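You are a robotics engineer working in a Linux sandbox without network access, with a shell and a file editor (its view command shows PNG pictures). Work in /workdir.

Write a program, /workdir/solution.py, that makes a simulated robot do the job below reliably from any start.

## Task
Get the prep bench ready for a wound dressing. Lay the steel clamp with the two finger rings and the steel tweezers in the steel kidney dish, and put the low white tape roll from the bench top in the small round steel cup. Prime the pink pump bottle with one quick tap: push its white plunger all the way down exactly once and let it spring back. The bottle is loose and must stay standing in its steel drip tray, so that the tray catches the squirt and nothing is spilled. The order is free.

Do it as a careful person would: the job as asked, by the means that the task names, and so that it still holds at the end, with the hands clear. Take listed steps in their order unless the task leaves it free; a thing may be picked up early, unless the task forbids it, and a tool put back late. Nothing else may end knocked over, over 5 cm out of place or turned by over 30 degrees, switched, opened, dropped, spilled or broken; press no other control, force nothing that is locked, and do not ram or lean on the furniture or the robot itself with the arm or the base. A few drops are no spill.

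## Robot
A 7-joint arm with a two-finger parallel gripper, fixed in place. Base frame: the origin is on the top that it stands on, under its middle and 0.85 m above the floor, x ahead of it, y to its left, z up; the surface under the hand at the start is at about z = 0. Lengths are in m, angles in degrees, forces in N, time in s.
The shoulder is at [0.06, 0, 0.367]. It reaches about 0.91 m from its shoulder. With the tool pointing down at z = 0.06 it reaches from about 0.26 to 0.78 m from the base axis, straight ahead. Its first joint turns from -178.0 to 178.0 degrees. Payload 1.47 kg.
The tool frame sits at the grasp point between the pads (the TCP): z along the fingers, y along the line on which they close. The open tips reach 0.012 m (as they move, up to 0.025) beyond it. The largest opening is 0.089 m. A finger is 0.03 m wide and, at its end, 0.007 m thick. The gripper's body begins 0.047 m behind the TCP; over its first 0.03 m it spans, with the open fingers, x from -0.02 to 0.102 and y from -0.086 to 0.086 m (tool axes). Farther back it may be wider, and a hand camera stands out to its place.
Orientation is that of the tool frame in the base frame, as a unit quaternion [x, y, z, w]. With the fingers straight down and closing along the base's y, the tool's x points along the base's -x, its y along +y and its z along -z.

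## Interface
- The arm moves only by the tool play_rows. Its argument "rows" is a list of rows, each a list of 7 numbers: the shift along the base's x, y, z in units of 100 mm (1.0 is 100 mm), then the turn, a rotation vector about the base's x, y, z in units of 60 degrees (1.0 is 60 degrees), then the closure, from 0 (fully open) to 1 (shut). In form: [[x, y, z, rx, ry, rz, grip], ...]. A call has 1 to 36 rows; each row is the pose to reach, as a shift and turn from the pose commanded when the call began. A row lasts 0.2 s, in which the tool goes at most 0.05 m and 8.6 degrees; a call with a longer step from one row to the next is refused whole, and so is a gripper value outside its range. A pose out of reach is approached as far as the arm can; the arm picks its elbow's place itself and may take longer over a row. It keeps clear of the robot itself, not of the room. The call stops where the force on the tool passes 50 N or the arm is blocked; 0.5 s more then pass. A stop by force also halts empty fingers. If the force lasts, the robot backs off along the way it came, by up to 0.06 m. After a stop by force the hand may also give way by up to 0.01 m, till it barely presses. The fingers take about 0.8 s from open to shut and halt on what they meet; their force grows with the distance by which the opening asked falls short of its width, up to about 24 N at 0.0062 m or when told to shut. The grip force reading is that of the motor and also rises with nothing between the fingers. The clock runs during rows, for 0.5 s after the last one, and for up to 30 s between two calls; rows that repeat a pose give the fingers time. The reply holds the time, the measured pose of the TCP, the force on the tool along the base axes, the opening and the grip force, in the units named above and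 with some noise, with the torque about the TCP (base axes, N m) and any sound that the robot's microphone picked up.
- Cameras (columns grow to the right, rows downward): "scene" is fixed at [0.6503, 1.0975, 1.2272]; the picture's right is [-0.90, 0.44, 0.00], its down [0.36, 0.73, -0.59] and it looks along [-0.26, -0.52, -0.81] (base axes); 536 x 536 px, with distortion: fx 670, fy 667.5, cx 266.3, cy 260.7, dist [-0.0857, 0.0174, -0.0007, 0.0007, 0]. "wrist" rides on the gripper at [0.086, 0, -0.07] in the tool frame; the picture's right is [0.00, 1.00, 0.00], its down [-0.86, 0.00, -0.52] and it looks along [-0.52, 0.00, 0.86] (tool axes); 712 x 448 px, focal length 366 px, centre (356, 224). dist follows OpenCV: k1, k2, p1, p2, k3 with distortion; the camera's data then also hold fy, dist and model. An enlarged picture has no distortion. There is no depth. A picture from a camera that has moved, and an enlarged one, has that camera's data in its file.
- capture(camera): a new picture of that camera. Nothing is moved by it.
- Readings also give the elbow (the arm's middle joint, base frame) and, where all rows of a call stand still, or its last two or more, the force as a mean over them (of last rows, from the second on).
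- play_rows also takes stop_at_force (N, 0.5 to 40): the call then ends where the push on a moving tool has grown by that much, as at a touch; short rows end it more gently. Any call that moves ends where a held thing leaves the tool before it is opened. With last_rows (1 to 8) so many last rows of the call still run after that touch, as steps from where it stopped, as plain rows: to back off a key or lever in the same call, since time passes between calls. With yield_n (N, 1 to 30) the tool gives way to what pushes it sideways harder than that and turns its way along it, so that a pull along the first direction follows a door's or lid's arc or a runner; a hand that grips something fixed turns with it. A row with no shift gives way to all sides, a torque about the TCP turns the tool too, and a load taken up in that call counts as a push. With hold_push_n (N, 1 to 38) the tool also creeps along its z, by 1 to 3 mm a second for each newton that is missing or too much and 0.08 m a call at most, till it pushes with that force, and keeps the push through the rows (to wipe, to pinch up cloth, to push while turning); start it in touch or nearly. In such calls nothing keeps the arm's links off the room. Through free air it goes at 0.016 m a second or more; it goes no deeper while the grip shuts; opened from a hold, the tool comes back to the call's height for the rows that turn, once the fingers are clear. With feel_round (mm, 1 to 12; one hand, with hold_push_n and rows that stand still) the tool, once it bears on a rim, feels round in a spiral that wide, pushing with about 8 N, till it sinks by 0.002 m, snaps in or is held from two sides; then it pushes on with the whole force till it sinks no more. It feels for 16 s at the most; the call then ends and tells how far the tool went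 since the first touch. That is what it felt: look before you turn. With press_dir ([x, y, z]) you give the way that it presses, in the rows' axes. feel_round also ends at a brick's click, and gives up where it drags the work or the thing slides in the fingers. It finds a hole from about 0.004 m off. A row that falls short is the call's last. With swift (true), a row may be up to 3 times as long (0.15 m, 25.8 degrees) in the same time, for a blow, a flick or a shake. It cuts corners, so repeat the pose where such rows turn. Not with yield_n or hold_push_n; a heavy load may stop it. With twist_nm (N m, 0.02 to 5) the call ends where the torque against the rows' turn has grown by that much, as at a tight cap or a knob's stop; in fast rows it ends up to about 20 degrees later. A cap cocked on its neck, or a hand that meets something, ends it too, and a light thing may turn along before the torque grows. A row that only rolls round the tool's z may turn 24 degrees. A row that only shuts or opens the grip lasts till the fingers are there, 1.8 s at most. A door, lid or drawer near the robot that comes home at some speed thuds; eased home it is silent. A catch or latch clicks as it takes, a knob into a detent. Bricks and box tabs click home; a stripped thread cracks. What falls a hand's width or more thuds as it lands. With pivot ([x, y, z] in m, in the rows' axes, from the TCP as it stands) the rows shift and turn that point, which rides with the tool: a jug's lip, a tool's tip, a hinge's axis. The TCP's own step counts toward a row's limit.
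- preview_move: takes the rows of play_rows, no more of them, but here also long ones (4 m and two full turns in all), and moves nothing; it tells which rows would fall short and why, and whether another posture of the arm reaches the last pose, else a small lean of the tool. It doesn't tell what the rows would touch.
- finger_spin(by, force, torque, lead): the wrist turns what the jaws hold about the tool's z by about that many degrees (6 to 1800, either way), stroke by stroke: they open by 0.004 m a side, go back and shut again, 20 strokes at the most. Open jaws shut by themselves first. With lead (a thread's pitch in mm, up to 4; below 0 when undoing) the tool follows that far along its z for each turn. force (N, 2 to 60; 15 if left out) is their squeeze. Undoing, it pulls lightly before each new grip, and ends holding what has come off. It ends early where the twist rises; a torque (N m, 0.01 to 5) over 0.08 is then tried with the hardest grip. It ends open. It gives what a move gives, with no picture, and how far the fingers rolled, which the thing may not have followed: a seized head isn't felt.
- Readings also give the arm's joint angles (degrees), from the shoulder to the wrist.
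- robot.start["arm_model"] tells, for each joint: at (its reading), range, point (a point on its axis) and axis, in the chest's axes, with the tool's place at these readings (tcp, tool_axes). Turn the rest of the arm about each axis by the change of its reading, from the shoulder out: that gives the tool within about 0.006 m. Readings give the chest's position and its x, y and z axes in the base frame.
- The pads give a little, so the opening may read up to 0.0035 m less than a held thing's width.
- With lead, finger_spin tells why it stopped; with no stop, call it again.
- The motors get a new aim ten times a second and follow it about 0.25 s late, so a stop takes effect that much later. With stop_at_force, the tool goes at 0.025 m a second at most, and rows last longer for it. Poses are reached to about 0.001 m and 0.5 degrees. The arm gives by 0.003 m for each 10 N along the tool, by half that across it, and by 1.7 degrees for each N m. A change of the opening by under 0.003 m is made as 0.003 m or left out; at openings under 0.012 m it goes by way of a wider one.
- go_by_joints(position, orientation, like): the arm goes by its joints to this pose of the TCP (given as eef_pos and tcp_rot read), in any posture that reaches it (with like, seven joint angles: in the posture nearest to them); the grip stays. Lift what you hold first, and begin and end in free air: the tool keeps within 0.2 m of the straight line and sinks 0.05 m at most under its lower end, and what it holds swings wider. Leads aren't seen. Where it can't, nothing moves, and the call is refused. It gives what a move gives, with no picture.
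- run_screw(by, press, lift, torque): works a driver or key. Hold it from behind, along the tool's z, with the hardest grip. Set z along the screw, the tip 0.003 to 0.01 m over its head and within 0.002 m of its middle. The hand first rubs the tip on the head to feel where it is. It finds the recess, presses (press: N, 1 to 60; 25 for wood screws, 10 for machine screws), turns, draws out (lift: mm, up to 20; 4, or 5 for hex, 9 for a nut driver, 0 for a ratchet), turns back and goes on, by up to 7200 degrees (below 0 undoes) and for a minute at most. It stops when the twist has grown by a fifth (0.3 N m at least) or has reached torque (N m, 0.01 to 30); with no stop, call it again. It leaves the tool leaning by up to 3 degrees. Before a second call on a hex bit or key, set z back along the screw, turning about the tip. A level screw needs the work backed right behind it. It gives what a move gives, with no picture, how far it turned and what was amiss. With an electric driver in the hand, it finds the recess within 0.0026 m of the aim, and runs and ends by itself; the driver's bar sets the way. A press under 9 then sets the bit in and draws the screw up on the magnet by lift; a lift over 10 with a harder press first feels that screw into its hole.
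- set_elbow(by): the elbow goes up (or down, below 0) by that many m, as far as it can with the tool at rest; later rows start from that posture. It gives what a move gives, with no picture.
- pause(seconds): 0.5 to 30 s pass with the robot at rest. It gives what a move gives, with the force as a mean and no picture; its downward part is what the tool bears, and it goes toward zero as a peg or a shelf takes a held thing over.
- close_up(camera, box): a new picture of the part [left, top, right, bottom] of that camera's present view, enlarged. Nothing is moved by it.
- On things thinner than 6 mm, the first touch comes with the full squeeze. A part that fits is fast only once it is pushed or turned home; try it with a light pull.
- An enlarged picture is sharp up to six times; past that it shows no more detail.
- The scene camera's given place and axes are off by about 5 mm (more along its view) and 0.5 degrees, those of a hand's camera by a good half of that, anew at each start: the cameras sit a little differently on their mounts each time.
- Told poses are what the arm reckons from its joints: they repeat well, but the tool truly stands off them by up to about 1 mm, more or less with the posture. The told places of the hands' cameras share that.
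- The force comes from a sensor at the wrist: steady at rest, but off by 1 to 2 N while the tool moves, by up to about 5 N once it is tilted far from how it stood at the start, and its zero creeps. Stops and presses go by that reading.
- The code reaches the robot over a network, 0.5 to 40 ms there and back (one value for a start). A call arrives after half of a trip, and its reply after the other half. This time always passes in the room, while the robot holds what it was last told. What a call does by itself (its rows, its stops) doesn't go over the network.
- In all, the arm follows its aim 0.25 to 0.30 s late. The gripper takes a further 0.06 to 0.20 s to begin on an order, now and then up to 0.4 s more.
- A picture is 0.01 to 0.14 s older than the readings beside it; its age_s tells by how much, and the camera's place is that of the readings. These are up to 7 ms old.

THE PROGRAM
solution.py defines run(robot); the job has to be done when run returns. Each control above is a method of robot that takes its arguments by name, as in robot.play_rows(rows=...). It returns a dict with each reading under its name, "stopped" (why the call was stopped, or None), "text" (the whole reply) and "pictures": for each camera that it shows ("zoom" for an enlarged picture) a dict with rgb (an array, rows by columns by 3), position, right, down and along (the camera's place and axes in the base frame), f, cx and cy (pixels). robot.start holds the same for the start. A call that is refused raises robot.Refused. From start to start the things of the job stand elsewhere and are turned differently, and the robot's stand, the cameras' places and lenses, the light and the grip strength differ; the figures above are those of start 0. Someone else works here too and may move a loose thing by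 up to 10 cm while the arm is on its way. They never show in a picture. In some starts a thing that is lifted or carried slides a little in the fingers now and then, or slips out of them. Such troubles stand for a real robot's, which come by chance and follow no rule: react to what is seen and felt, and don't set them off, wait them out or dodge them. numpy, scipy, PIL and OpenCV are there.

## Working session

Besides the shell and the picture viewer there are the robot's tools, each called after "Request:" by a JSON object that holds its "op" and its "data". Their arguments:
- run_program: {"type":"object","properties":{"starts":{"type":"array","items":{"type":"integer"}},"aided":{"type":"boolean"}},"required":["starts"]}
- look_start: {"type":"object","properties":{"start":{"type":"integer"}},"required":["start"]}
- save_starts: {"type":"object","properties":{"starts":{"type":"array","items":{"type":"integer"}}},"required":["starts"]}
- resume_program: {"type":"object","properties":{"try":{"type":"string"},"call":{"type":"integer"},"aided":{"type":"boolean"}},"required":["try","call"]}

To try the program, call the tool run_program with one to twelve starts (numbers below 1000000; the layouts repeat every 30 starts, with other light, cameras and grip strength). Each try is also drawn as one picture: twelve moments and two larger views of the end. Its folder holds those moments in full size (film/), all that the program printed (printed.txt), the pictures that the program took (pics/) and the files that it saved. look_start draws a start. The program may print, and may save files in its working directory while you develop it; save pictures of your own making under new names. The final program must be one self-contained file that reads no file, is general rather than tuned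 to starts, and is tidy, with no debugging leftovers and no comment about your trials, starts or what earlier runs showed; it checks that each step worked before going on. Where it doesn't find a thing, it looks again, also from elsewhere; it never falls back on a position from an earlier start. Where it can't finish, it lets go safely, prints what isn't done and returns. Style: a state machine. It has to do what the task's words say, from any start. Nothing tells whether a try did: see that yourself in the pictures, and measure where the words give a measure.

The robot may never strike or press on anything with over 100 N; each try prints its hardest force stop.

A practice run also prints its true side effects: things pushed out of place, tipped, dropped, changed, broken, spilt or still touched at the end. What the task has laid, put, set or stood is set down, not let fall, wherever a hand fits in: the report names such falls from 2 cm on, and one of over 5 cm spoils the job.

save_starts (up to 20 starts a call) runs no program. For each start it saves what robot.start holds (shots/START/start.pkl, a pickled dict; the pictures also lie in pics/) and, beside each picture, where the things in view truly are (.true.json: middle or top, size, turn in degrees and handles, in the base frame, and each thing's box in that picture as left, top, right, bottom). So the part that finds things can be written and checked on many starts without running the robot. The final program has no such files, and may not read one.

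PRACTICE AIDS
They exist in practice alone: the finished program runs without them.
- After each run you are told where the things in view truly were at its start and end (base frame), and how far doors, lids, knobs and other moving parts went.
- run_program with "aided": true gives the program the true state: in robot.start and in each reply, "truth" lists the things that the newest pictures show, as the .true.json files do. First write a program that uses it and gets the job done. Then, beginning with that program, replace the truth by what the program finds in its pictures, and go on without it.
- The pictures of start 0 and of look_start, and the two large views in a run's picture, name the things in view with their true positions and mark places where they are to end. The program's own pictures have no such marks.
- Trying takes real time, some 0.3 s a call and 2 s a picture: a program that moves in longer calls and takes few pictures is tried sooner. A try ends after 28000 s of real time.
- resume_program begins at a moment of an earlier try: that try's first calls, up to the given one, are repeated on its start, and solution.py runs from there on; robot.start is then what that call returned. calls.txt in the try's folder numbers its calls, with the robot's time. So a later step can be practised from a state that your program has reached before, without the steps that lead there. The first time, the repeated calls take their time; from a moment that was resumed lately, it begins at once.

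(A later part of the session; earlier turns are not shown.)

Request:
{"op": "run_program", "data": {"starts": [20,21,22,23,24,25,26,27,28,29]}}

```text
start 20: the program ran to its end; ended at 278 s after 225 calls; force stops 0; side effects: none; picture: runs/023_start20/film.png
truly, at the start (base frame, m): artery clamp middle [0.18, 0.257, 0.003], turned -148.0 degrees; steel kidney dish middle [0.32, 0.628, 0.019], turned 47.0 degrees; dressing forceps middle [0.365, 0.386, 0.004], turned -68.0 degrees; white surgical tape middle [0.35, 0.53, 0.013], turned 150.0 degrees; steel gallipot middle [0.195, 0.518, 0.021], turned 134.0 degrees; skin antiseptic pump head middle [0.587, 0.602, 0.188], slid to -0.0 (shut 0.0, open 0.018); electrode box middle [-0.146, 0.647, 0.585], turned 44.0 degrees; vortex speed dial middle [-0.017, 0.514, 0.046], turned to 0.0 degrees (shut 0.0, open 200.0); vortex mixer switch middle [-0.058, 0.479, 0.046], turned to -7.0 degrees (shut -7.0, open 7.0); two percent lidocaine vial middle [0.014, 0.382, 0.03], turned 35.0 degrees; one percent lidocaine vial middle [0.099, 0.396, 0.03], turned 55.0 degrees; chlorhexidine bottle middle [-0.053, 0.726, 0.595], turned 42.0 degrees; vortex mixer middle [-0.089, 0.555, 0.062], turned 45.0 degrees; cefazolin vial middle [-0.028, 0.297, 0.029], turned 45.0 degrees; analyser run key middle [-0.173, 0.378, 0.055], slid to -0.0 (shut 0.0, open 0.004); saline tank lid middle [0.022, 0.817, 0.323], turned to -0.0 degrees (shut 0.0, open 105.0)
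truly, at the end (base frame, m): artery clamp middle [0.311, 0.625, 0.013], turned -139.0 degrees; steel kidney dish middle [0.325, 0.628, 0.019], turned 45.0 degrees; dressing forceps middle [0.329, 0.625, 0.007], turned -136.0 degrees; white surgical tape middle [0.195, 0.518, 0.017], turned -165.0 degrees; steel gallipot middle [0.195, 0.518, 0.021], turned 134.0 degrees; skin antiseptic pump head middle [0.588, 0.602, 0.188], slid to -0.0 (shut 0.0, open 0.018); dosing pump start key middle [0.127, 0.785, 0.14], slid to -0.0 (shut 0.0, open 0.004); specimen pot cap middle [0.452, 0.778, 0.063], turned 45.0 degrees; specimen pot middle [0.452, 0.778, 0.033], turned 45.0 degrees; saline tank lid middle [0.022, 0.817, 0.323], turned to -0.0 degrees (shut 0.0, open 105.0); skin antiseptic pump middle [0.601, 0.616, 0.082], turned -45.0 degrees; beige surgical tape middle [0.488, 0.403, 0.013], turned -45.0 degrees; one percent lidocaine vial middle [0.099, 0.396, 0.03], turned 55.0 degrees; saline dosing pump middle [0.096, 0.75, 0.16], turned 45.0 degrees; steel instrument tray middle [0.58, 0.594, 0.012], turned 45.0 degrees; vortex speed dial middle [-0.017, 0.514, 0.046], turned to 0.0 degrees (shut 0.0, open 200.0)
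truly, parts that move: skin antiseptic pump head slides from 0 (shut) to 18 (open) mm: -0 at the start, -0 to 6.8 on the way, -0 at the end; vortex speed dial turns from 0 (shut) to 200 (open) degrees: 0 at the start, 0 to 0 on the way, 0 at the end; vortex mixer switch turns from -7 (shut) to 7 (open) degrees: -7 at the start, -7 to -7 on the way, -7 at the end; analyser run key slides from 0 (shut) to 4 (open) mm: -0 at the start, -0 to -0 on the way, -0 at the end; saline tank lid turns from 0 (shut) to 105 (open) degrees: -0 at the start, -0 to -0 on the way, -0 at the end; dosing pump start key slides from 0 (shut) to 4 (open) mm: -0 at the start, -0 to -0 on the way, -0 at the end; dermatoscope button slides from 0 (shut) to 4 (open) mm: -0 at the start, -0 to -0 on the way, -0 at the end; top dressing drawer slides from 0 (shut) to 400 (open) mm: 0 at the start, 0 to 0 on the way, 0 at the end
Done: lay the tweezers in the kidney dish.
Done: lay the clamp in the kidney dish.
Done: put the white tape roll in the steel cup.
Done: prime the pump bottle.

start 21: the program ran to its end; ended at 227 s after 163 calls; force stops 0; side effects: none; picture: runs/023_start21/film.png
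truly, at the start (base frame, m): artery clamp middle [0.257, 0.155, 0.003], turned -174.0 degrees; steel kidney dish middle [0.345, 0.545, 0.019], turned -105.0 degrees; dressing forceps middle [0.395, 0.287, 0.004], turned 137.0 degrees; white surgical tape middle [0.309, 0.284, 0.013], turned 71.0 degrees; steel gallipot middle [0.131, 0.26, 0.021], turned -126.0 degrees; skin antiseptic pump head middle [0.623, 0.566, 0.188], slid to -0.0 (shut 0.0, open 0.018); one percent lidocaine vial middle [0.134, 0.361, 0.03], turned 55.0 degrees
truly, at the end (base frame, m): artery clamp middle [0.342, 0.535, 0.013], turned -98.0 degrees; steel kidney dish middle [0.335, 0.55, 0.019], turned -105.0 degrees; dressing forceps middle [0.331, 0.55, 0.007], turned 75.0 degrees; white surgical tape middle [0.131, 0.259, 0.017], turned 137.0 degrees; steel gallipot middle [0.131, 0.259, 0.021], turned -126.0 degrees; skin antiseptic pump head middle [0.623, 0.567, 0.188], slid to -0.0 (shut 0.0, open 0.018); skin antiseptic pump middle [0.636, 0.58, 0.082], turned -45.0 degrees; steel instrument tray middle [0.615, 0.559, 0.012], turned 45.0 degrees; specimen pot cap middle [0.488, 0.743, 0.063], turned 45.0 degrees; beige surgical tape middle [0.523, 0.368, 0.013], turned -45.0 degrees; specimen pot middle [0.488, 0.743, 0.033], turned 45.0 degrees; dermatoscope middle [0.579, 0.877, 0.089], turned 45.0 degrees
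truly, parts that move: skin antiseptic pump head slides from 0 (shut) to 18 (open) mm: -0 at the start, -0 to 10.3 on the way, -0 at the end; dosing pump start key slides from 0 (shut) to 4 (open) mm: -0 at the start, -0 to -0 on the way, -0 at the end; vortex speed dial turns from 0 (shut) to 200 (open) degrees: 0 at the start, 0 to 0 on the way, 0 at the end; top drug drawer slides from 0 (shut) to 400 (open) mm: 0 at the start, 0 to 0 on the way, 0 at the end; top dressing drawer slides from 0 (shut) to 400 (open) mm: 0 at the start, 0 to 0 on the way, 0 at the end; vortex mixer switch turns from -7 (shut) to 7 (open) degrees: -7 at the start, -7 to -7 on the way, -7 at the end; middle drug drawer slides from 0 (shut) to 400 (open) mm: 0 at the start, 0 to 0 on the way, 0 at the end; analyser run key slides from 0 (shut) to 4 (open) mm: -0 at the start, -0 to -0 on the way, -0 at the end
Done: lay the tweezers in the kidney dish.
Done: lay the clamp in the kidney dish.
Done: put the white tape roll in the steel cup.
Done: prime the pump bottle.

start 22: the program ran to its end; ended at 677 s after 485 calls; force stops 0; side effects: veinlight button was pressed out of turn; picture: runs/023_start22/film.png
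truly, at the start (base frame, m): artery clamp middle [1.194, -0.046, 0.003], turned -98.0 degrees; steel kidney dish middle [0.852, -0.167, 0.019], turned 177.0 degrees; dressing forceps middle [1.034, -0.022, 0.004], turned -89.0 degrees; white surgical tape middle [0.963, 0.068, 0.013], turned 119.0 degrees; steel gallipot middle [0.921, -0.046, 0.021], turned -33.0 degrees; skin antiseptic pump head middle [0.659, 0.04, 0.188], slid to -0.0 (shut 0.0, open 0.018); contact gel bottle middle [0.17, -0.31, 0.08], turned -180.0 degrees; theatre cap box middle [0.392, -0.521, 0.575], turned 180.0 degrees; vein finder button middle [0.332, -0.467, 0.126], slid to -0.0 (shut 0.0, open 0.004); vein finder middle [0.332, -0.485, 0.114], turned 180.0 degrees; gel warmer switch middle [0.17, -0.399, 0.028], turned to -7.0 degrees (shut -7.0, open 7.0); dermatoscope button middle [0.47, -0.192, 0.1], slid to -0.0 (shut 0.0, open 0.004); swab scale middle [0.325, -0.23, 0.009], turned -180.0 degrees; dermatoscope middle [0.47, -0.21, 0.089], turned -180.0 degrees; swab scale tare button middle [0.27, -0.144, 0.019], slid to -0.0 (shut 0.0, open 0.002); gel warmer middle [0.15, -0.468, 0.057], turned -180.0 degrees
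truly, at the end (base frame, m): artery clamp middle [1.194, -0.046, 0.003], turned -98.0 degrees; steel kidney dish middle [0.852, -0.167, 0.019], turned 177.0 degrees; dressing forceps middle [1.034, -0.022, 0.004], turned -89.0 degrees; white surgical tape middle [0.963, 0.068, 0.013], turned 119.0 degrees; steel gallipot middle [0.921, -0.046, 0.021], turned -33.0 degrees; skin antiseptic pump head middle [0.659, 0.04, 0.188], slid to -0.0 (shut 0.0, open 0.018); skin antiseptic pump middle [0.64, 0.04, 0.082], turned 90.0 degrees; steel instrument tray middle [0.67, 0.04, 0.012], turned 180.0 degrees; specimen pot cap middle [0.63, -0.18, 0.063], turned 180.0 degrees; dermatoscope button middle [0.47, -0.192, 0.1], slid to -0.0 (shut 0.0, open 0.004); specimen pot middle [0.63, -0.18, 0.033], turned -180.0 degrees; beige surgical tape middle [0.87, 0.11, 0.013], turned 90.0 degrees; dermatoscope middle [0.47, -0.21, 0.089], turned -180.0 degrees
truly, parts that move: skin antiseptic pump head slides from 0 (shut) to 18 (open) mm: -0 at the start, -0 to 18 on the way, -0 at the end; vein finder button slides from 0 (shut) to 4 (open) mm: -0 at the start, -0 to 2.3 on the way, -0 at the end; gel warmer switch turns from -7 (shut) to 7 (open) degrees: -7 at the start, -7 to -7 on the way, -7 at the end; dermatoscope button slides from 0 (shut) to 4 (open) mm: -0 at the start, -0 to -0 on the way, -0 at the end; swab scale tare button slides from 0 (shut) to 2 (open) mm: -0 at the start, -0 to -0 on the way, -0 at the end; dosing pump start key slides from 0 (shut) to 4 (open) mm: -0 at the start, -0 to -0 on the way, -0 at the end; saline tank lid turns from 0 (shut) to 105 (open) degrees: -0 at the start, -0 to -0 on the way, -0 at the end; label print key slides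 from 0 (shut) to 4 (open) mm: -0 at the start, -0 to -0 on the way, -0 at the end
NOT done: lay the tweezers in the kidney dish; the tweezers is nowhere to be seen.
NOT done: lay the clamp in the kidney dish; the clamp is nowhere to be seen.
NOT done: put the white tape roll in the steel cup; the place is out of reach, or there is no clear way to it.
Done: prime the pump bottle.

start 23: the program ran to its end; ended at 257 s after 197 calls; force stops 0; side effects: none; picture: runs/023_start23/film.png
truly, at the start (base frame, m): artery clamp middle [0.264, 0.164, 0.003], turned 88.0 degrees; steel kidney dish middle [0.289, 0.548, 0.019], turned -133.0 degrees; dressing forceps middle [0.432, 0.299, 0.004], turned -149.0 degrees; white surgical tape middle [0.388, 0.429, 0.013], turned -43.0 degrees; steel gallipot middle [0.312, 0.344, 0.021], turned -95.0 degrees; skin antiseptic pump head middle [0.623, 0.566, 0.188], slid to -0.0 (shut 0.0, open 0.018)
truly, at the end (base frame, m): artery clamp middle [0.304, 0.55, 0.012], turned 41.0 degrees; steel kidney dish middle [0.289, 0.549, 0.019], turned -133.0 degrees; dressing forceps middle [0.286, 0.552, 0.007], turned -132.0 degrees; white surgical tape middle [0.312, 0.344, 0.017], turned -50.0 degrees; steel gallipot middle [0.312, 0.344, 0.021], turned -95.0 degrees; skin antiseptic pump head middle [0.623, 0.567, 0.188], slid to -0.0 (shut 0.0, open 0.018); skin antiseptic pump middle [0.636, 0.58, 0.082], turned -45.0 degrees; specimen pot cap middle [0.488, 0.743, 0.063], turned 45.0 degrees; steel instrument tray middle [0.615, 0.559, 0.012], turned 45.0 degrees; specimen pot middle [0.488, 0.743, 0.033], turned 45.0 degrees; beige surgical tape middle [0.523, 0.368, 0.013], turned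 -45.0 degrees; dermatoscope button middle [0.592, 0.864, 0.1], slid to -0.0 (shut 0.0, open 0.004); dermatoscope middle [0.579, 0.877, 0.089], turned 45.0 degrees
truly, parts that move: skin antiseptic pump head slides from 0 (shut) to 18 (open) mm: -0 at the start, -0 to 9.9 on the way, -0 at the end; dosing pump start key slides from 0 (shut) to 4 (open) mm: -0 at the start, -0 to -0 on the way, -0 at the end; vortex speed dial turns from 0 (shut) to 200 (open) degrees: 0 at the start, 0 to 0 on the way, 0 at the end; vortex mixer switch turns from -7 (shut) to 7 (open) degrees: -7 at the start, -7 to -7 on the way, -7 at the end; top dressing drawer slides from 0 (shut) to 400 (open) mm: 0 at the start, 0 to 0 on the way, 0 at the end; top drug drawer slides from 0 (shut) to 400 (open) mm: 0 at the start, 0 to 0 on the way, 0 at the end; dosing pump volume dial turns from 0 (shut) to 240 (open) degrees: 0 at the start, 0 to 0 on the way, 0 at the end; analyser run key slides from 0 (shut) to 4 (open) mm: -0 at the start, -0 to -0 on the way, -0 at the end
Done: lay the tweezers in the kidney dish.
Done: lay the clamp in the kidney dish.
Done: put the white tape roll in the steel cup.
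Done: prime the pump bottle.

start 24: the program ran to its end; ended at 382 s after 280 calls; force stops 0; side effects: none; picture: runs/023_start24/film.png
truly, at the start (base frame, m): artery clamp middle [0.12, -0.387, 0.003], turned 6.0 degrees; steel kidney dish middle [0.173, -0.535, 0.019], turned 16.0 degrees; dressing forceps middle [0.087, -0.198, 0.004], turned -11.0 degrees; white surgical tape middle [0.006, -0.561, 0.013], turned 84.0 degrees; steel gallipot middle [0.297, -0.333, 0.021], turned -82.0 degrees; skin antiseptic pump head middle [0.01, -0.791, 0.188], slid to -0.0 (shut 0.0, open 0.018); saline tank lid middle [0.562, -0.544, 0.323], turned to -0.0 degrees (shut 0.0, open 105.0); dosing pump start key middle [0.465, -0.595, 0.14], slid to -0.0 (shut 0.0, open 0.004); chlorhexidine bottle middle [0.551, -0.426, 0.595], turned -93.0 degrees; one percent lidocaine vial middle [0.21, -0.3, 0.03], turned -80.0 degrees; vortex speed dial middle [0.375, -0.302, 0.046], turned to 0.0 degrees (shut 0.0, open 200.0); electrode box middle [0.561, -0.305, 0.585], turned -91.0 degrees; dosing pump volume dial middle [0.53, -0.445, 0.1], turned to 0.0 degrees (shut 0.0, open 240.0); vortex mixer switch middle [0.379, -0.248, 0.046], turned to -7.0 degrees (shut -7.0, open 7.0); two percent lidocaine vial middle [0.26, -0.23, 0.03], turned -100.0 degrees; saline dosing pump middle [0.462, -0.548, 0.16], turned -90.0 degrees
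truly, at the end (base frame, m): artery clamp middle [0.182, -0.524, 0.009], turned 21.0 degrees; steel kidney dish middle [0.173, -0.537, 0.019], turned 16.0 degrees; dressing forceps middle [0.177, -0.544, 0.014], turned 20.0 degrees; white surgical tape middle [0.297, -0.333, 0.017], turned 44.0 degrees; steel gallipot middle [0.297, -0.333, 0.021], turned -82.0 degrees; skin antiseptic pump head middle [0.01, -0.791, 0.188], slid to -0.0 (shut 0.0, open 0.018); one percent lidocaine vial middle [0.21, -0.3, 0.03], turned -80.0 degrees; dosing pump start key middle [0.465, -0.595, 0.14], slid to -0.0 (shut 0.0, open 0.004); beige surgical tape middle [-0.06, -0.58, 0.013], turned 180.0 degrees; vortex speed dial middle [0.375, -0.302, 0.046], turned to 0.0 degrees (shut 0.0, open 200.0); two percent lidocaine vial middle [0.26, -0.23, 0.03], turned -100.0 degrees; saline tank lid middle [0.562, -0.544, 0.323], turned to -0.0 degrees (shut 0.0, open 105.0); specimen pot cap middle [0.23, -0.82, 0.063], turned -90.0 degrees; vortex mixer switch middle [0.379, -0.248, 0.046], turned to -7.0 degrees (shut -7.0, open 7.0); skin antiseptic pump middle [0.01, -0.81, 0.082], turned 180.0 degrees; specimen pot middle [0.23, -0.82, 0.033], turned -90.0 degrees
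truly, parts that move: skin antiseptic pump head slides from 0 (shut) to 18 (open) mm: -0 at the start, -0 to 10 on the way, -0 at the end; saline tank lid turns from 0 (shut) to 105 (open) degrees: -0 at the start, -0 to -0 on the way, -0 at the end; dosing pump start key slides from 0 (shut) to 4 (open) mm: -0 at the start, -0 to -0 on the way, -0 at the end; vortex speed dial turns from 0 (shut) to 200 (open) degrees: 0 at the start, 0 to 0 on the way, 0 at the end; dosing pump volume dial turns from 0 (shut) to 240 (open) degrees: 0 at the start, 0 to 0 on the way, 0 at the end; vortex mixer switch turns from -7 (shut) to 7 (open) degrees: -7 at the start, -7 to -7 on the way, -7 at the end; dermatoscope button slides from 0 (shut) to 4 (open) mm: -0 at the start, -0 to -0 on the way, -0 at the end; label print key slides from 0 (shut) to 4 (open) mm: -0 at the start, -0 to -0 on the way, -0 at the end
Done: lay the tweezers in the kidney dish.
Done: lay the clamp in the kidney dish.
Done: put the white tape roll in the steel cup.
Done: prime the pump bottle.

start 25: the program ran to its end; ended at 227 s after 165 calls; force stops 0; side effects: none; picture: runs/023_start25/film.png
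truly, at the start (base frame, m): artery clamp middle [0.336, 0.22, 0.003], turned 136.0 degrees; steel kidney dish middle [0.369, 0.599, 0.019], turned -132.0 degrees; dressing forceps middle [0.409, 0.308, 0.004], turned 144.0 degrees; white surgical tape middle [0.392, 0.444, 0.013], turned -106.0 degrees; steel gallipot middle [0.181, 0.221, 0.021], turned 164.0 degrees; skin antiseptic pump head middle [0.623, 0.566, 0.188], slid to -0.0 (shut 0.0, open 0.018); beige surgical tape middle [0.523, 0.368, 0.013], turned -45.0 degrees; one percent lidocaine vial middle [0.134, 0.361, 0.03], turned 55.0 degrees
truly, at the end (base frame, m): artery clamp middle [0.36, 0.591, 0.013], turned -128.0 degrees; steel kidney dish middle [0.362, 0.606, 0.019], turned -133.0 degrees; dressing forceps middle [0.358, 0.608, 0.007], turned 47.0 degrees; white surgical tape middle [0.181, 0.22, 0.017], turned -48.0 degrees; steel gallipot middle [0.181, 0.221, 0.021], turned 164.0 degrees; skin antiseptic pump head middle [0.623, 0.567, 0.188], slid to -0.0 (shut 0.0, open 0.018); skin antiseptic pump middle [0.636, 0.58, 0.082], turned -45.0 degrees; steel instrument tray middle [0.615, 0.559, 0.012], turned 45.0 degrees; specimen pot cap middle [0.488, 0.743, 0.063], turned 45.0 degrees; beige surgical tape middle [0.523, 0.368, 0.013], turned -45.0 degrees; specimen pot middle [0.488, 0.743, 0.033], turned 45.0 degrees; dermatoscope middle [0.579, 0.877, 0.089], turned 45.0 degrees
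truly, parts that move: skin antiseptic pump head slides from 0 (shut) to 18 (open) mm: -0 at the start, -0 to 7.1 on the way, -0 at the end; dosing pump start key slides from 0 (shut) to 4 (open) mm: -0 at the start, -0 to -0 on the way, -0 at the end; label print key slides from 0 (shut) to 4 (open) mm: -0 at the start, -0 to -0 on the way, -0 at the end; top dressing drawer slides from 0 (shut) to 400 (open) mm: 0 at the start, 0 to 0 on the way, 0 at the end; top drug drawer slides from 0 (shut) to 400 (open) mm: 0 at the start, 0 to 0 on the way, 0 at the end; vortex speed dial turns from 0 (shut) to 200 (open) degrees: 0 at the start, 0 to 0 on the way, 0 at the end; vortex mixer switch turns from -7 (shut) to 7 (open) degrees: -7 at the start, -7 to -7 on the way, -7 at the end; analyser run key slides from 0 (shut) to 4 (open) mm: -0 at the start, -0 to -0 on the way, -0 at the end
Done: lay the tweezers in the kidney dish.
Done: lay the clamp in the kidney dish.
Done: put the white tape roll in the steel cup.
Done: prime the pump bottle.

start 26: the program ran to its end; ended at 601 s after 435 calls; force stops 0; side effects: none; picture: runs/023_start26/film.png
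truly, at the start (base frame, m): artery clamp middle [0.124, 0.165, 0.003], turned 97.0 degrees; steel kidney dish middle [0.32, 0.557, 0.019], turned 47.0 degrees; dressing forceps middle [0.293, 0.335, 0.004], turned 29.0 degrees; white surgical tape middle [0.399, 0.315, 0.013], turned -85.0 degrees; steel gallipot middle [0.206, 0.388, 0.021], turned 84.0 degrees; skin antiseptic pump head middle [0.587, 0.531, 0.188], slid to -0.0 (shut 0.0, open 0.018)
truly, at the end (base frame, m): artery clamp middle [0.124, 0.165, 0.003], turned 97.0 degrees; steel kidney dish middle [0.32, 0.557, 0.019], turned 47.0 degrees; dressing forceps middle [0.293, 0.335, 0.004], turned 29.0 degrees; white surgical tape middle [0.205, 0.389, 0.017], turned -142.0 degrees; steel gallipot middle [0.206, 0.388, 0.021], turned 84.0 degrees; skin antiseptic pump head middle [0.588, 0.531, 0.188], slid to -0.0 (shut 0.0, open 0.018); skin antiseptic pump middle [0.601, 0.545, 0.082], turned -45.0 degrees; steel instrument tray middle [0.58, 0.524, 0.012], turned 45.0 degrees; specimen pot cap middle [0.452, 0.707, 0.063], turned 45.0 degrees; specimen pot middle [0.452, 0.707, 0.033], turned 45.0 degrees; beige surgical tape middle [0.488, 0.333, 0.013], turned -45.0 degrees; dermatoscope button middle [0.557, 0.829, 0.1], slid to -0.0 (shut 0.0, open 0.004); dermatoscope middle [0.544, 0.842, 0.089], turned 45.0 degrees
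truly, parts that move: skin antiseptic pump head slides from 0 (shut) to 18 (open) mm: -0 at the start, -0 to 9.9 on the way, -0 at the end; dosing pump start key slides from 0 (shut) to 4 (open) mm: -0 at the start, -0 to -0 on the way, -0 at the end; saline tank lid turns from 0 (shut) to 105 (open) degrees: -0 at the start, -0 to -0 on the way, -0 at the end; dermatoscope button slides from 0 (shut) to 4 (open) mm: -0 at the start, -0 to -0 on the way, -0 at the end; label print key slides from 0 (shut) to 4 (open) mm: -0 at the start, -0 to -0 on the way, -0 at the end; vortex speed dial turns from 0 (shut) to 200 (open) degrees: 0 at the start, 0 to 0 on the way, 0 at the end; label printer lid turns from 0 (shut) to 100 (open) degrees: -0 at the start, -0 to -0 on the way, -0 at the end; vortex mixer switch turns from -7 (shut) to 7 (open) degrees: -7 at the start, -7 to -7 on the way, -7 at the end
NOT done: lay the tweezers in the kidney dish; the tweezers is nowhere to be seen.
NOT done: lay the clamp in the kidney dish; the clamp lies too far under the robot's plate.
Done: put the white tape roll in the steel cup.
Done: prime the pump bottle.

start 27: the program ran to its end; ended at 359 s after 257 calls; force stops 0; side effects: none; picture: runs/023_start27/film.png
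truly, at the start (base frame, m): artery clamp middle [0.236, 0.193, 0.003], turned -12.0 degrees; steel kidney dish middle [0.321, 0.558, 0.019], turned 43.0 degrees; dressing forceps middle [0.39, 0.25, 0.004], turned -100.0 degrees; white surgical tape middle [0.291, 0.302, 0.013], turned 125.0 degrees; steel gallipot middle [0.09, 0.416, 0.021], turned -40.0 degrees; skin antiseptic pump head middle [0.623, 0.566, 0.188], slid to -0.0 (shut 0.0, open 0.018); electrode box middle [-0.111, 0.612, 0.585], turned 44.0 degrees; formalin pot middle [-0.188, 0.514, 0.554], turned 58.0 degrees; chlorhexidine bottle middle [-0.018, 0.691, 0.595], turned 42.0 degrees; formalin pot middle [-0.251, 0.451, 0.554], turned 37.0 degrees; saline tank lid middle [0.058, 0.782, 0.323], turned to -0.0 degrees (shut 0.0, open 105.0); formalin pot middle [-0.308, 0.391, 0.554], turned 38.0 degrees; vortex speed dial middle [0.019, 0.479, 0.046], turned to 0.0 degrees (shut 0.0, open 200.0); vortex mixer switch middle [-0.022, 0.444, 0.046], turned to -7.0 degrees (shut -7.0, open 7.0); vortex mixer middle [-0.053, 0.52, 0.062], turned 45.0 degrees; dosing pump volume dial middle [0.01, 0.69, 0.1], turned to 0.0 degrees (shut 0.0, open 240.0)
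truly, at the end (base frame, m): artery clamp middle [0.322, 0.573, 0.009], turned 48.0 degrees; steel kidney dish middle [0.32, 0.559, 0.019], turned 42.0 degrees; dressing forceps middle [0.39, 0.25, 0.004], turned -100.0 degrees; white surgical tape middle [0.09, 0.415, 0.017], turned -170.0 degrees; steel gallipot middle [0.09, 0.416, 0.021], turned -40.0 degrees; skin antiseptic pump head middle [0.623, 0.567, 0.188], slid to -0.0 (shut 0.0, open 0.018); skin antiseptic pump middle [0.637, 0.581, 0.082], turned -45.0 degrees; specimen pot cap middle [0.488, 0.743, 0.063], turned 45.0 degrees; steel instrument tray middle [0.615, 0.559, 0.012], turned 45.0 degrees; specimen pot middle [0.488, 0.743, 0.033], turned 45.0 degrees; beige surgical tape middle [0.523, 0.368, 0.013], turned -45.0 degrees; dermatoscope button middle [0.592, 0.864, 0.1], slid to -0.0 (shut 0.0, open 0.004); dermatoscope middle [0.579, 0.877, 0.089], turned 45.0 degrees
truly, parts that move: skin antiseptic pump head slides from 0 (shut) to 18 (open) mm: -0 at the start, -0 to 5.5 on the way, -0 at the end; saline tank lid turns from 0 (shut) to 105 (open) degrees: -0 at the start, -0 to -0 on the way, -0 at the end; vortex speed dial turns from 0 (shut) to 200 (open) degrees: 0 at the start, 0 to 0 on the way, 0 at the end; vortex mixer switch turns from -7 (shut) to 7 (open) degrees: -7 at the start, -7 to -7 on the way, -7 at the end; dosing pump volume dial turns from 0 (shut) to 240 (open) degrees: 0 at the start, 0 to 0 on the way, 0 at the end; dosing pump start key slides from 0 (shut) to 4 (open) mm: -0 at the start, -0 to -0 on the way, -0 at the end; label printer lid turns from 0 (shut) to 100 (open) degrees: -0 at the start, -0 to -0 on the way, -0 at the end; top dressing drawer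 slides from 0 (shut) to 400 (open) mm: 0 at the start, 0 to 0 on the way, 0 at the end
NOT done: lay the tweezers in the kidney dish; the tweezers is nowhere to be seen.
Done: lay the clamp in the kidney dish.
Done: put the white tape roll in the steel cup.
Done: prime the pump bottle.

start 28: the program ran to its end; ended at 234 s after 168 calls; force stops 1, the hardest at 50 N; side effects: none; picture: runs/023_start28/film.png
truly, at the start (base frame, m): artery clamp middle [0.192, 0.154, 0.003], turned 152.0 degrees; steel kidney dish middle [0.344, 0.574, 0.019], turned 63.0 degrees; dressing forceps middle [0.288, 0.285, 0.004], turned 88.0 degrees; white surgical tape middle [0.386, 0.334, 0.013], turned -106.0 degrees; steel gallipot middle [0.05, 0.404, 0.021], turned 81.0 degrees; skin antiseptic pump head middle [0.587, 0.531, 0.188], slid to -0.0 (shut 0.0, open 0.018); chlorhexidine bottle middle [-0.053, 0.655, 0.595], turned 42.0 degrees; saline tank lid middle [0.022, 0.747, 0.323], turned to -0.0 degrees (shut 0.0, open 105.0); hand rub bottle middle [0.014, 0.743, 0.61], turned 56.0 degrees; dosing pump start key middle [0.127, 0.715, 0.14], slid to -0.0 (shut 0.0, open 0.004); surface wipe tub middle [0.108, 0.851, 0.615], turned 46.0 degrees; dosing pump volume dial middle [-0.025, 0.654, 0.1], turned to 0.0 degrees (shut 0.0, open 240.0); vortex speed dial middle [-0.017, 0.443, 0.046], turned to 0.0 degrees (shut 0.0, open 200.0); saline dosing pump middle [0.096, 0.679, 0.16], turned 45.0 degrees; vortex mixer switch middle [-0.058, 0.408, 0.046], turned to -7.0 degrees (shut -7.0, open 7.0); one percent lidocaine vial middle [0.099, 0.325, 0.03], turned 55.0 degrees
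truly, at the end (base frame, m): artery clamp middle [0.327, 0.573, 0.012], turned -127.0 degrees; steel kidney dish middle [0.342, 0.574, 0.019], turned 63.0 degrees; dressing forceps middle [0.346, 0.572, 0.007], turned 63.0 degrees; white surgical tape middle [0.051, 0.405, 0.017], turned 16.0 degrees; steel gallipot middle [0.05, 0.404, 0.021], turned 81.0 degrees; skin antiseptic pump head middle [0.587, 0.531, 0.188], slid to -0.0 (shut 0.0, open 0.018); skin antiseptic pump middle [0.601, 0.545, 0.082], turned -45.0 degrees; steel instrument tray middle [0.58, 0.524, 0.012], turned 45.0 degrees; specimen pot cap middle [0.452, 0.707, 0.063], turned 45.0 degrees; specimen pot middle [0.452, 0.707, 0.033], turned 45.0 degrees; dermatoscope button middle [0.557, 0.829, 0.1], slid to -0.0 (shut 0.0, open 0.004); beige surgical tape middle [0.488, 0.333, 0.013], turned -45.0 degrees; dermatoscope middle [0.544, 0.842, 0.089], turned 45.0 degrees
truly, parts that move: skin antiseptic pump head slides from 0 (shut) to 18 (open) mm: -0 at the start, -0 to 2.9 on the way, -0 at the end; saline tank lid turns from 0 (shut) to 105 (open) degrees: -0 at the start, -0 to -0 on the way, -0 at the end; dosing pump start key slides from 0 (shut) to 4 (open) mm: -0 at the start, -0 to -0 on the way, -0 at the end; dosing pump volume dial turns from 0 (shut) to 240 (open) degrees: 0 at the start, 0 to 0 on the way, 0 at the end; vortex speed dial turns from 0 (shut) to 200 (open) degrees: 0 at the start, 0 to 0 on the way, 0 at the end; vortex mixer switch turns from -7 (shut) to 7 (open) degrees: -7 at the start, -7 to -7 on the way, -7 at the end; dermatoscope button slides from 0 (shut) to 4 (open) mm: -0 at the start, -0 to -0 on the way, -0 at the end; top drug drawer slides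 from 0 (shut) to 400 (open) mm: 0 at the start, 0 to 0 on the way, 0 at the end
Done: lay the tweezers in the kidney dish.
Done: lay the clamp in the kidney dish.
Done: put the white tape roll in the steel cup.
Done: prime the pump bottle.

start 29: the program ran to its end; ended at 318 s after 206 calls; force stops 1, the hardest at 50 N; side effects: none; picture: runs/023_start29/film.png
truly, at the start (base frame, m): artery clamp middle [0.189, 0.093, 0.003], turned 12.0 degrees; steel kidney dish middle [0.67, 0.168, 0.019], turned 2.0 degrees; dressing forceps middle [0.286, 0.035, 0.004], turned 86.0 degrees; white surgical tape middle [0.647, 0.074, 0.013], turned -24.0 degrees; steel gallipot middle [0.49, -0.005, 0.021], turned 37.0 degrees; skin antiseptic pump head middle [0.841, -0.04, 0.188], slid to -0.0 (shut 0.0, open 0.018); cefazolin vial middle [0.19, 0.18, 0.029], turned 0.0 degrees; two percent lidocaine vial middle [0.28, 0.21, 0.03], turned -10.0 degrees; one percent lidocaine vial middle [0.35, 0.16, 0.03], turned 10.0 degrees; balance tube middle [-0.085, 0.219, 0.057], turned 74.0 degrees; analyser run key middle [0.145, 0.34, 0.055], slid to -0.0 (shut 0.0, open 0.004); vortex mixer switch middle [0.298, 0.329, 0.046], turned to -7.0 degrees (shut -7.0, open 7.0); blood tube middle [-0.145, 0.213, 0.056], turned 42.0 degrees; blue tube rack middle [-0.13, 0.213, 0.025], turned 1.0 degrees; vortex speed dial middle [0.352, 0.325, 0.046], turned to 0.0 degrees (shut 0.0, open 200.0); blood tube middle [-0.205, 0.211, 0.056], turned 2.0 degrees
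truly, at the end (base frame, m): artery clamp middle [0.661, 0.177, 0.009], turned 177.0 degrees; steel kidney dish middle [0.674, 0.169, 0.019], turned 3.0 degrees; dressing forceps middle [0.674, 0.164, 0.016], turned -177.0 degrees; white surgical tape middle [0.49, -0.006, 0.017], turned -141.0 degrees; steel gallipot middle [0.49, -0.006, 0.021], turned 37.0 degrees; skin antiseptic pump head middle [0.841, -0.04, 0.188], slid to -0.0 (shut 0.0, open 0.018); dosing pump start key middle [0.645, 0.416, 0.14], slid to -0.0 (shut 0.0, open 0.004); specimen pot cap middle [0.87, 0.18, 0.063], turned 0.0 degrees; skin antiseptic pump middle [0.86, -0.04, 0.082], turned -90.0 degrees; saline dosing pump middle [0.598, 0.413, 0.16], turned 0.0 degrees; one percent lidocaine vial middle [0.35, 0.16, 0.03], turned 10.0 degrees; beige surgical tape middle [0.63, -0.11, 0.013], turned -90.0 degrees; steel instrument tray middle [0.83, -0.04, 0.012], turned 0.0 degrees; vortex speed dial middle [0.352, 0.325, 0.046], turned to 0.0 degrees (shut 0.0, open 200.0)
truly, parts that move: skin antiseptic pump head slides from 0 (shut) to 18 (open) mm: -0 at the start, -0 to 2.6 on the way, -0 at the end; analyser run key slides from 0 (shut) to 4 (open) mm: -0 at the start, -0 to -0 on the way, -0 at the end; vortex mixer switch turns from -7 (shut) to 7 (open) degrees: -7 at the start, -7 to -7 on the way, -7 at the end; vortex speed dial turns from 0 (shut) to 200 (open) degrees: 0 at the start, 0 to 0 on the way, 0 at the end; dosing pump start key slides from 0 (shut) to 4 (open) mm: -0 at the start, -0 to -0 on the way, -0 at the end; label print key slides from 0 (shut) to 4 (open) mm: -0 at the start, -0 to -0 on the way, -0 at the end; label printer lid turns from 0 (shut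) to 100 (open) degrees: -0 at the start, -0 to -0 on the way, -0 at the end; dermatoscope button slides from 0 (shut) to 4 (open) mm: -0 at the start, -0 to -0 on the way, -0 at the end
Done: lay the tweezers in the kidney dish.
Done: lay the clamp in the kidney dish.
Done: put the white tape roll in the steel cup.
Done: prime the pump bottle.
```

```bash
cd /workdir && ls && ls runs | tail -20 && wc -l src/*.py && cat src/10_head.py src/20_shapes.py
```

```text
dev
pics
runs
shots
solution.py
src
src_v1
start0
022_start30
022_start35
022_start36
022_start38
022_start40
022_start41
022_start43
022_start44
022_start47
022_start76
023_start20
023_start21
023_start22
023_start23
023_start24
023_start25
023_start26
023_start27
023_start28
023_start29
   90 src/10_head.py
  120 src/20_shapes.py
  216 src/30_vision.py
   32 src/35_stereo.py
  104 src/40_robot.py
  149 src/50_arm.py
   53 src/55_grips.py
  198 src/60_planner.py
  336 src/70_job.py
 1298 total
"""Get a prep bench ready for a wound dressing.

The clamp and the tweezers are laid in the kidney dish, the white tape roll is
put in the steel cup, and the pump bottle is primed with one tap.  Things are
found by their outlines, first in the scene camera and then in the hand
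camera.  Whatever else stands about is measured by stereo from the hand camera
and avoided.  The class Job at the end of the file is the state machine.

Lengths are in metres and angles in degrees unless a name says otherwise.
"""
import itertools
from contextlib import suppress
from dataclasses import dataclass, replace
from enum import Enum, auto
from functools import cached_property

import cv2
import numpy as np
from scipy import fft, ndimage
from scipy.spatial import ConvexHull, cKDTree
from scipy.spatial.transform import Rotation

MM = 0.001
UP = np.array([0.0, 0.0, 1.0])


# ---------------------------------------------------------------- geometry

def frame(position=(0, 0, 0), turn=(0, 0, 0)):
    """The 4x4 pose (or stack of poses) with this origin and rotation vector."""
    position, turn = np.broadcast_arrays(np.asarray(position, float), np.asarray(turn, float))
    pose = np.zeros(position.shape[:-1] + (4, 4))
    rotation = Rotation.from_rotvec(turn.reshape(-1, 3).copy(), degrees=True)
    pose[..., :3, :3] = rotation.as_matrix().reshape(position.shape + (3,))
    pose[..., :3, 3] = position
    pose[..., 3, 3] = 1
    return pose


def moved(pose, points):
    """Points (n, 3) carried by a pose, or by each of a stack of poses."""
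    return points @ np.swapaxes(pose[..., :3, :3], -1, -2) + pose[..., None, :3, 3]


def raised(pose, height):
    return frame(np.multiply.outer(height, UP)) @ pose


def origin(pose):
    return pose[..., :3, 3]


def length(vector):
    return np.linalg.norm(vector, axis=-1)


def heading(vector):
    return np.degrees(np.arctan2(vector[..., 1], vector[..., 0]))


def wrapped(angle):
    return (angle + 180) % 360 - 180


def turn_between(start, end):
    """The rotation vector, in the base's axes, that takes one pose to another."""
    return Rotation.from_matrix(end[..., :3, :3] @ np.swapaxes(start[..., :3, :3], -1, -2)).as_rotvec(degrees=True)


def circle(radius, z, x=0.0, y=0.0):
    angle = np.linspace(0, 2 * np.pi, 49)
    return np.column_stack([x + radius * np.cos(angle), y + radius * np.sin(angle), np.full(49, z)])


def line(corners, z):
    return np.array([(x, y, z) for x, y in corners], float)


def sampled(curves_mm, step_mm):
    """Evenly spaced points along curves given in mm, and the direction at each."""
    points, tangents = [], []
    for curve in curves_mm:
        along = np.concatenate([[0], np.cumsum(length(np.diff(curve, axis=0)))])
        stops = np.linspace(0, along[-1], int(np.ceil(along[-1] / step_mm)) + 1)
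        knots = np.column_stack([np.interp(stops, along, axis) for axis in curve.T]) * MM
        points.append((knots[1:] + knots[:-1]) / 2)
        tangents.append(np.diff(knots, axis=0))
    return np.vstack(points), np.vstack(tangents)


# ---------------------------------------------------------------- the things

class Cue(Enum):
    EDGE = auto()   # an outline, lighter or darker than its background
    RIM = auto()    # an anticlockwise outline that is darker inside than outside
    PLAIN = auto()  # an even, pale, colourless surface
    DARK = auto()
    PINK = auto()


@dataclass
class Mark:
    """Points on or round a thing at which a picture of it shows a cue, or with a weight below zero, does not."""
    cue: Cue
    weight: float
    points: np.ndarray
    tangents: np.ndarray

    @classmethod
    def along(cls, cue, weight, *curves_mm):
        return cls(cue, weight, *sampled(curves_mm, 2))


@dataclass(eq=False)
class Shape:
    """A kind of thing in its own frame: its marks, points on its body, and the height of its main outline."""
    name: str
    level: float
    good: float  # the least score that counts as a sighting
    body: np.ndarray
    marks: list
    is_round: bool = False
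    has_lookalikes: bool = False  # the straight edges of other things can pass for it

    @property
    def points(self):
        return np.vstack([mark.points for mark in self.marks])

    def outline(self, keep=slice(None)):
        """The shape as known by its bare edges alone, or by some of their points."""
        edges = np.hstack([(mark.points, mark.tangents) for mark in self.marks
                           if mark.cue in (Cue.EDGE, Cue.RIM) and mark.weight > 0])
        return replace(self, marks=[Mark(Cue.EDGE, 1, *edges[:, keep])])


@dataclass
class Sighting:
    """A thing as found in a picture: the pose of its foot, and how well it matched."""
    pose: np.ndarray
    score: float


def both_sides(*curves):
    return [curve * (1, side, 1) for curve in curves for side in (1, -1)]


def kidney(half, z):
    """A closed outline from its right half."""
    return line(half + [(-x, y) for x, y in half[-2::-1]], z)


def body(*curves_mm):
    return sampled(curves_mm, 4)[0]


# Curves are in mm.
CLAMP_OUTLINE = both_sides(
    circle(12.6, 3, -55.5, 17.3), circle(7.5, 3, -55.5, 17.3),
    line([(-44, 13.5), (27, 1.5), (51, 3.3)], 4), line([(-38, 9.3), (16, 0.3)], 4), line([(51, 1.8), (67, 1.8)], 4),
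    line([(-42, 0), (-42, 8)], 4), line([(-38.5, 0), (-38.5, 8)], 4))
CLAMP_SURROUND = both_sides(
    line([(-77, 0), (-77, 24), (-62, 39), (-44, 36), (-28, 21), (27, 12), (72, 12), (77, 0)], 2))
TWEEZERS_OUTLINE = both_sides(*(line([(-70, 1), (3, 7.2), (70, 3.7)], z) for z in (1, 8)))
PAST_TWEEZERS = both_sides(*(line([(80 * end, y), (98 * end, y)], 4) for end in (1, -1) for y in range(1, 10, 2)))
DISH_RIM = kidney([(0, -41.5), (20, -40), (40, -36.5), (60, -29.5), (76, -19.5), (88, -7), (94, 5), (95.5, 15),
                   (92.5, 25), (86, 32.5), (75, 38.5), (58, 41), (0, 40.5)], 38)
DISH_LIP = kidney([(0, -45.5), (22, -44), (44, -40), (64, -33), (82, -22), (95, -8), (101.5, 5), (103, 16),
                   (100, 27), (93, 35.5), (80, 42), (62, 44.5), (0, 44)], 37)
DISH_WALL = DISH_RIM * (0.935, 0.925, 0.55)
PUMP_SPOUT = both_sides(line([(22, 5.5), (100, 5.5)], 190))
DRIP_TRAY = both_sides(*(line([(-86, 0), (-86, 79), (151, 79), (151, 0)], z) for z in (0, 22)))

CLAMP = Shape(
    "clamp", level=4 * MM, good=0.42, body=body(*CLAMP_OUTLINE),
    marks=[Mark.along(Cue.EDGE, 1, *CLAMP_OUTLINE),
           Mark.along(Cue.PLAIN, 0.5, *CLAMP_SURROUND)])
TWEEZERS = Shape(
    "tweezers", level=5 * MM, good=0.4, body=body(*TWEEZERS_OUTLINE), has_lookalikes=True,
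    marks=[Mark.along(Cue.EDGE, 0.8, *TWEEZERS_OUTLINE),
           Mark.along(Cue.EDGE, 0.2, *both_sides(line([(-70, 1), (-60, 1.9)], 5), line([(60, 4.2), (70, 3.7)], 5))),
           Mark.along(Cue.EDGE, -1.5, *PAST_TWEEZERS),
           Mark.along(Cue.PLAIN, 0.7, *both_sides(line([(-79, 0), (-77, 10), (3, 18), (77, 13), (79, 0)], 3)))])
TAPE = Shape(
    "white tape roll", level=25 * MM, good=0.55, is_round=True,
    body=body(circle(24, 0), circle(24, 25), circle(12, 25)),
    marks=[Mark.along(Cue.EDGE, 0.5, circle(23.6, 24.5)),
           Mark.along(Cue.RIM, 0.5, circle(12, 25)),
           Mark.along(Cue.PLAIN, 1, circle(18, 25))])
CUP = Shape(
    "steel cup", level=43 * MM, good=0.55, body=body(circle(35.3, 43), circle(31, 20)), is_round=True,
    marks=[Mark.along(Cue.EDGE, 0.7, circle(35, 43)),
           Mark.along(Cue.RIM, 0.2, circle(34.3, 43)),
           Mark.along(Cue.DARK, 0.3, circle(30, 43)),
           Mark.along(Cue.PLAIN, 0.3, circle(50, 30))])
DISH = Shape(
    "kidney dish", level=38 * MM, good=0.35, body=body(DISH_LIP, DISH_RIM, DISH_WALL),
    marks=[Mark.along(Cue.EDGE, 0.6, DISH_LIP, DISH_RIM),
           Mark.along(Cue.RIM, 0.3, DISH_RIM),
           Mark.along(Cue.DARK, 0.3, DISH_RIM * (0.96, 0.9, 1)),
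           Mark.along(Cue.PLAIN, 0.4, DISH_LIP * (1.15, 1.35, 0.7))])
PUMP = Shape(
    "pump bottle", level=196 * MM, good=0.3,
    body=body(*(circle(43, z) for z in range(10, 140, 15)), circle(18.5, 196), *PUMP_SPOUT, *DRIP_TRAY),
    marks=[Mark.along(Cue.EDGE, 0.7, circle(18.5, 196)),
           Mark.along(Cue.EDGE, 0.3, *PUMP_SPOUT),
           Mark.along(Cue.EDGE, 0.1, circle(43, 115)),
           Mark.along(Cue.PLAIN, 0.5, circle(9, 198)),
           Mark.along(Cue.PINK, 0.5, circle(33, 120))])
```

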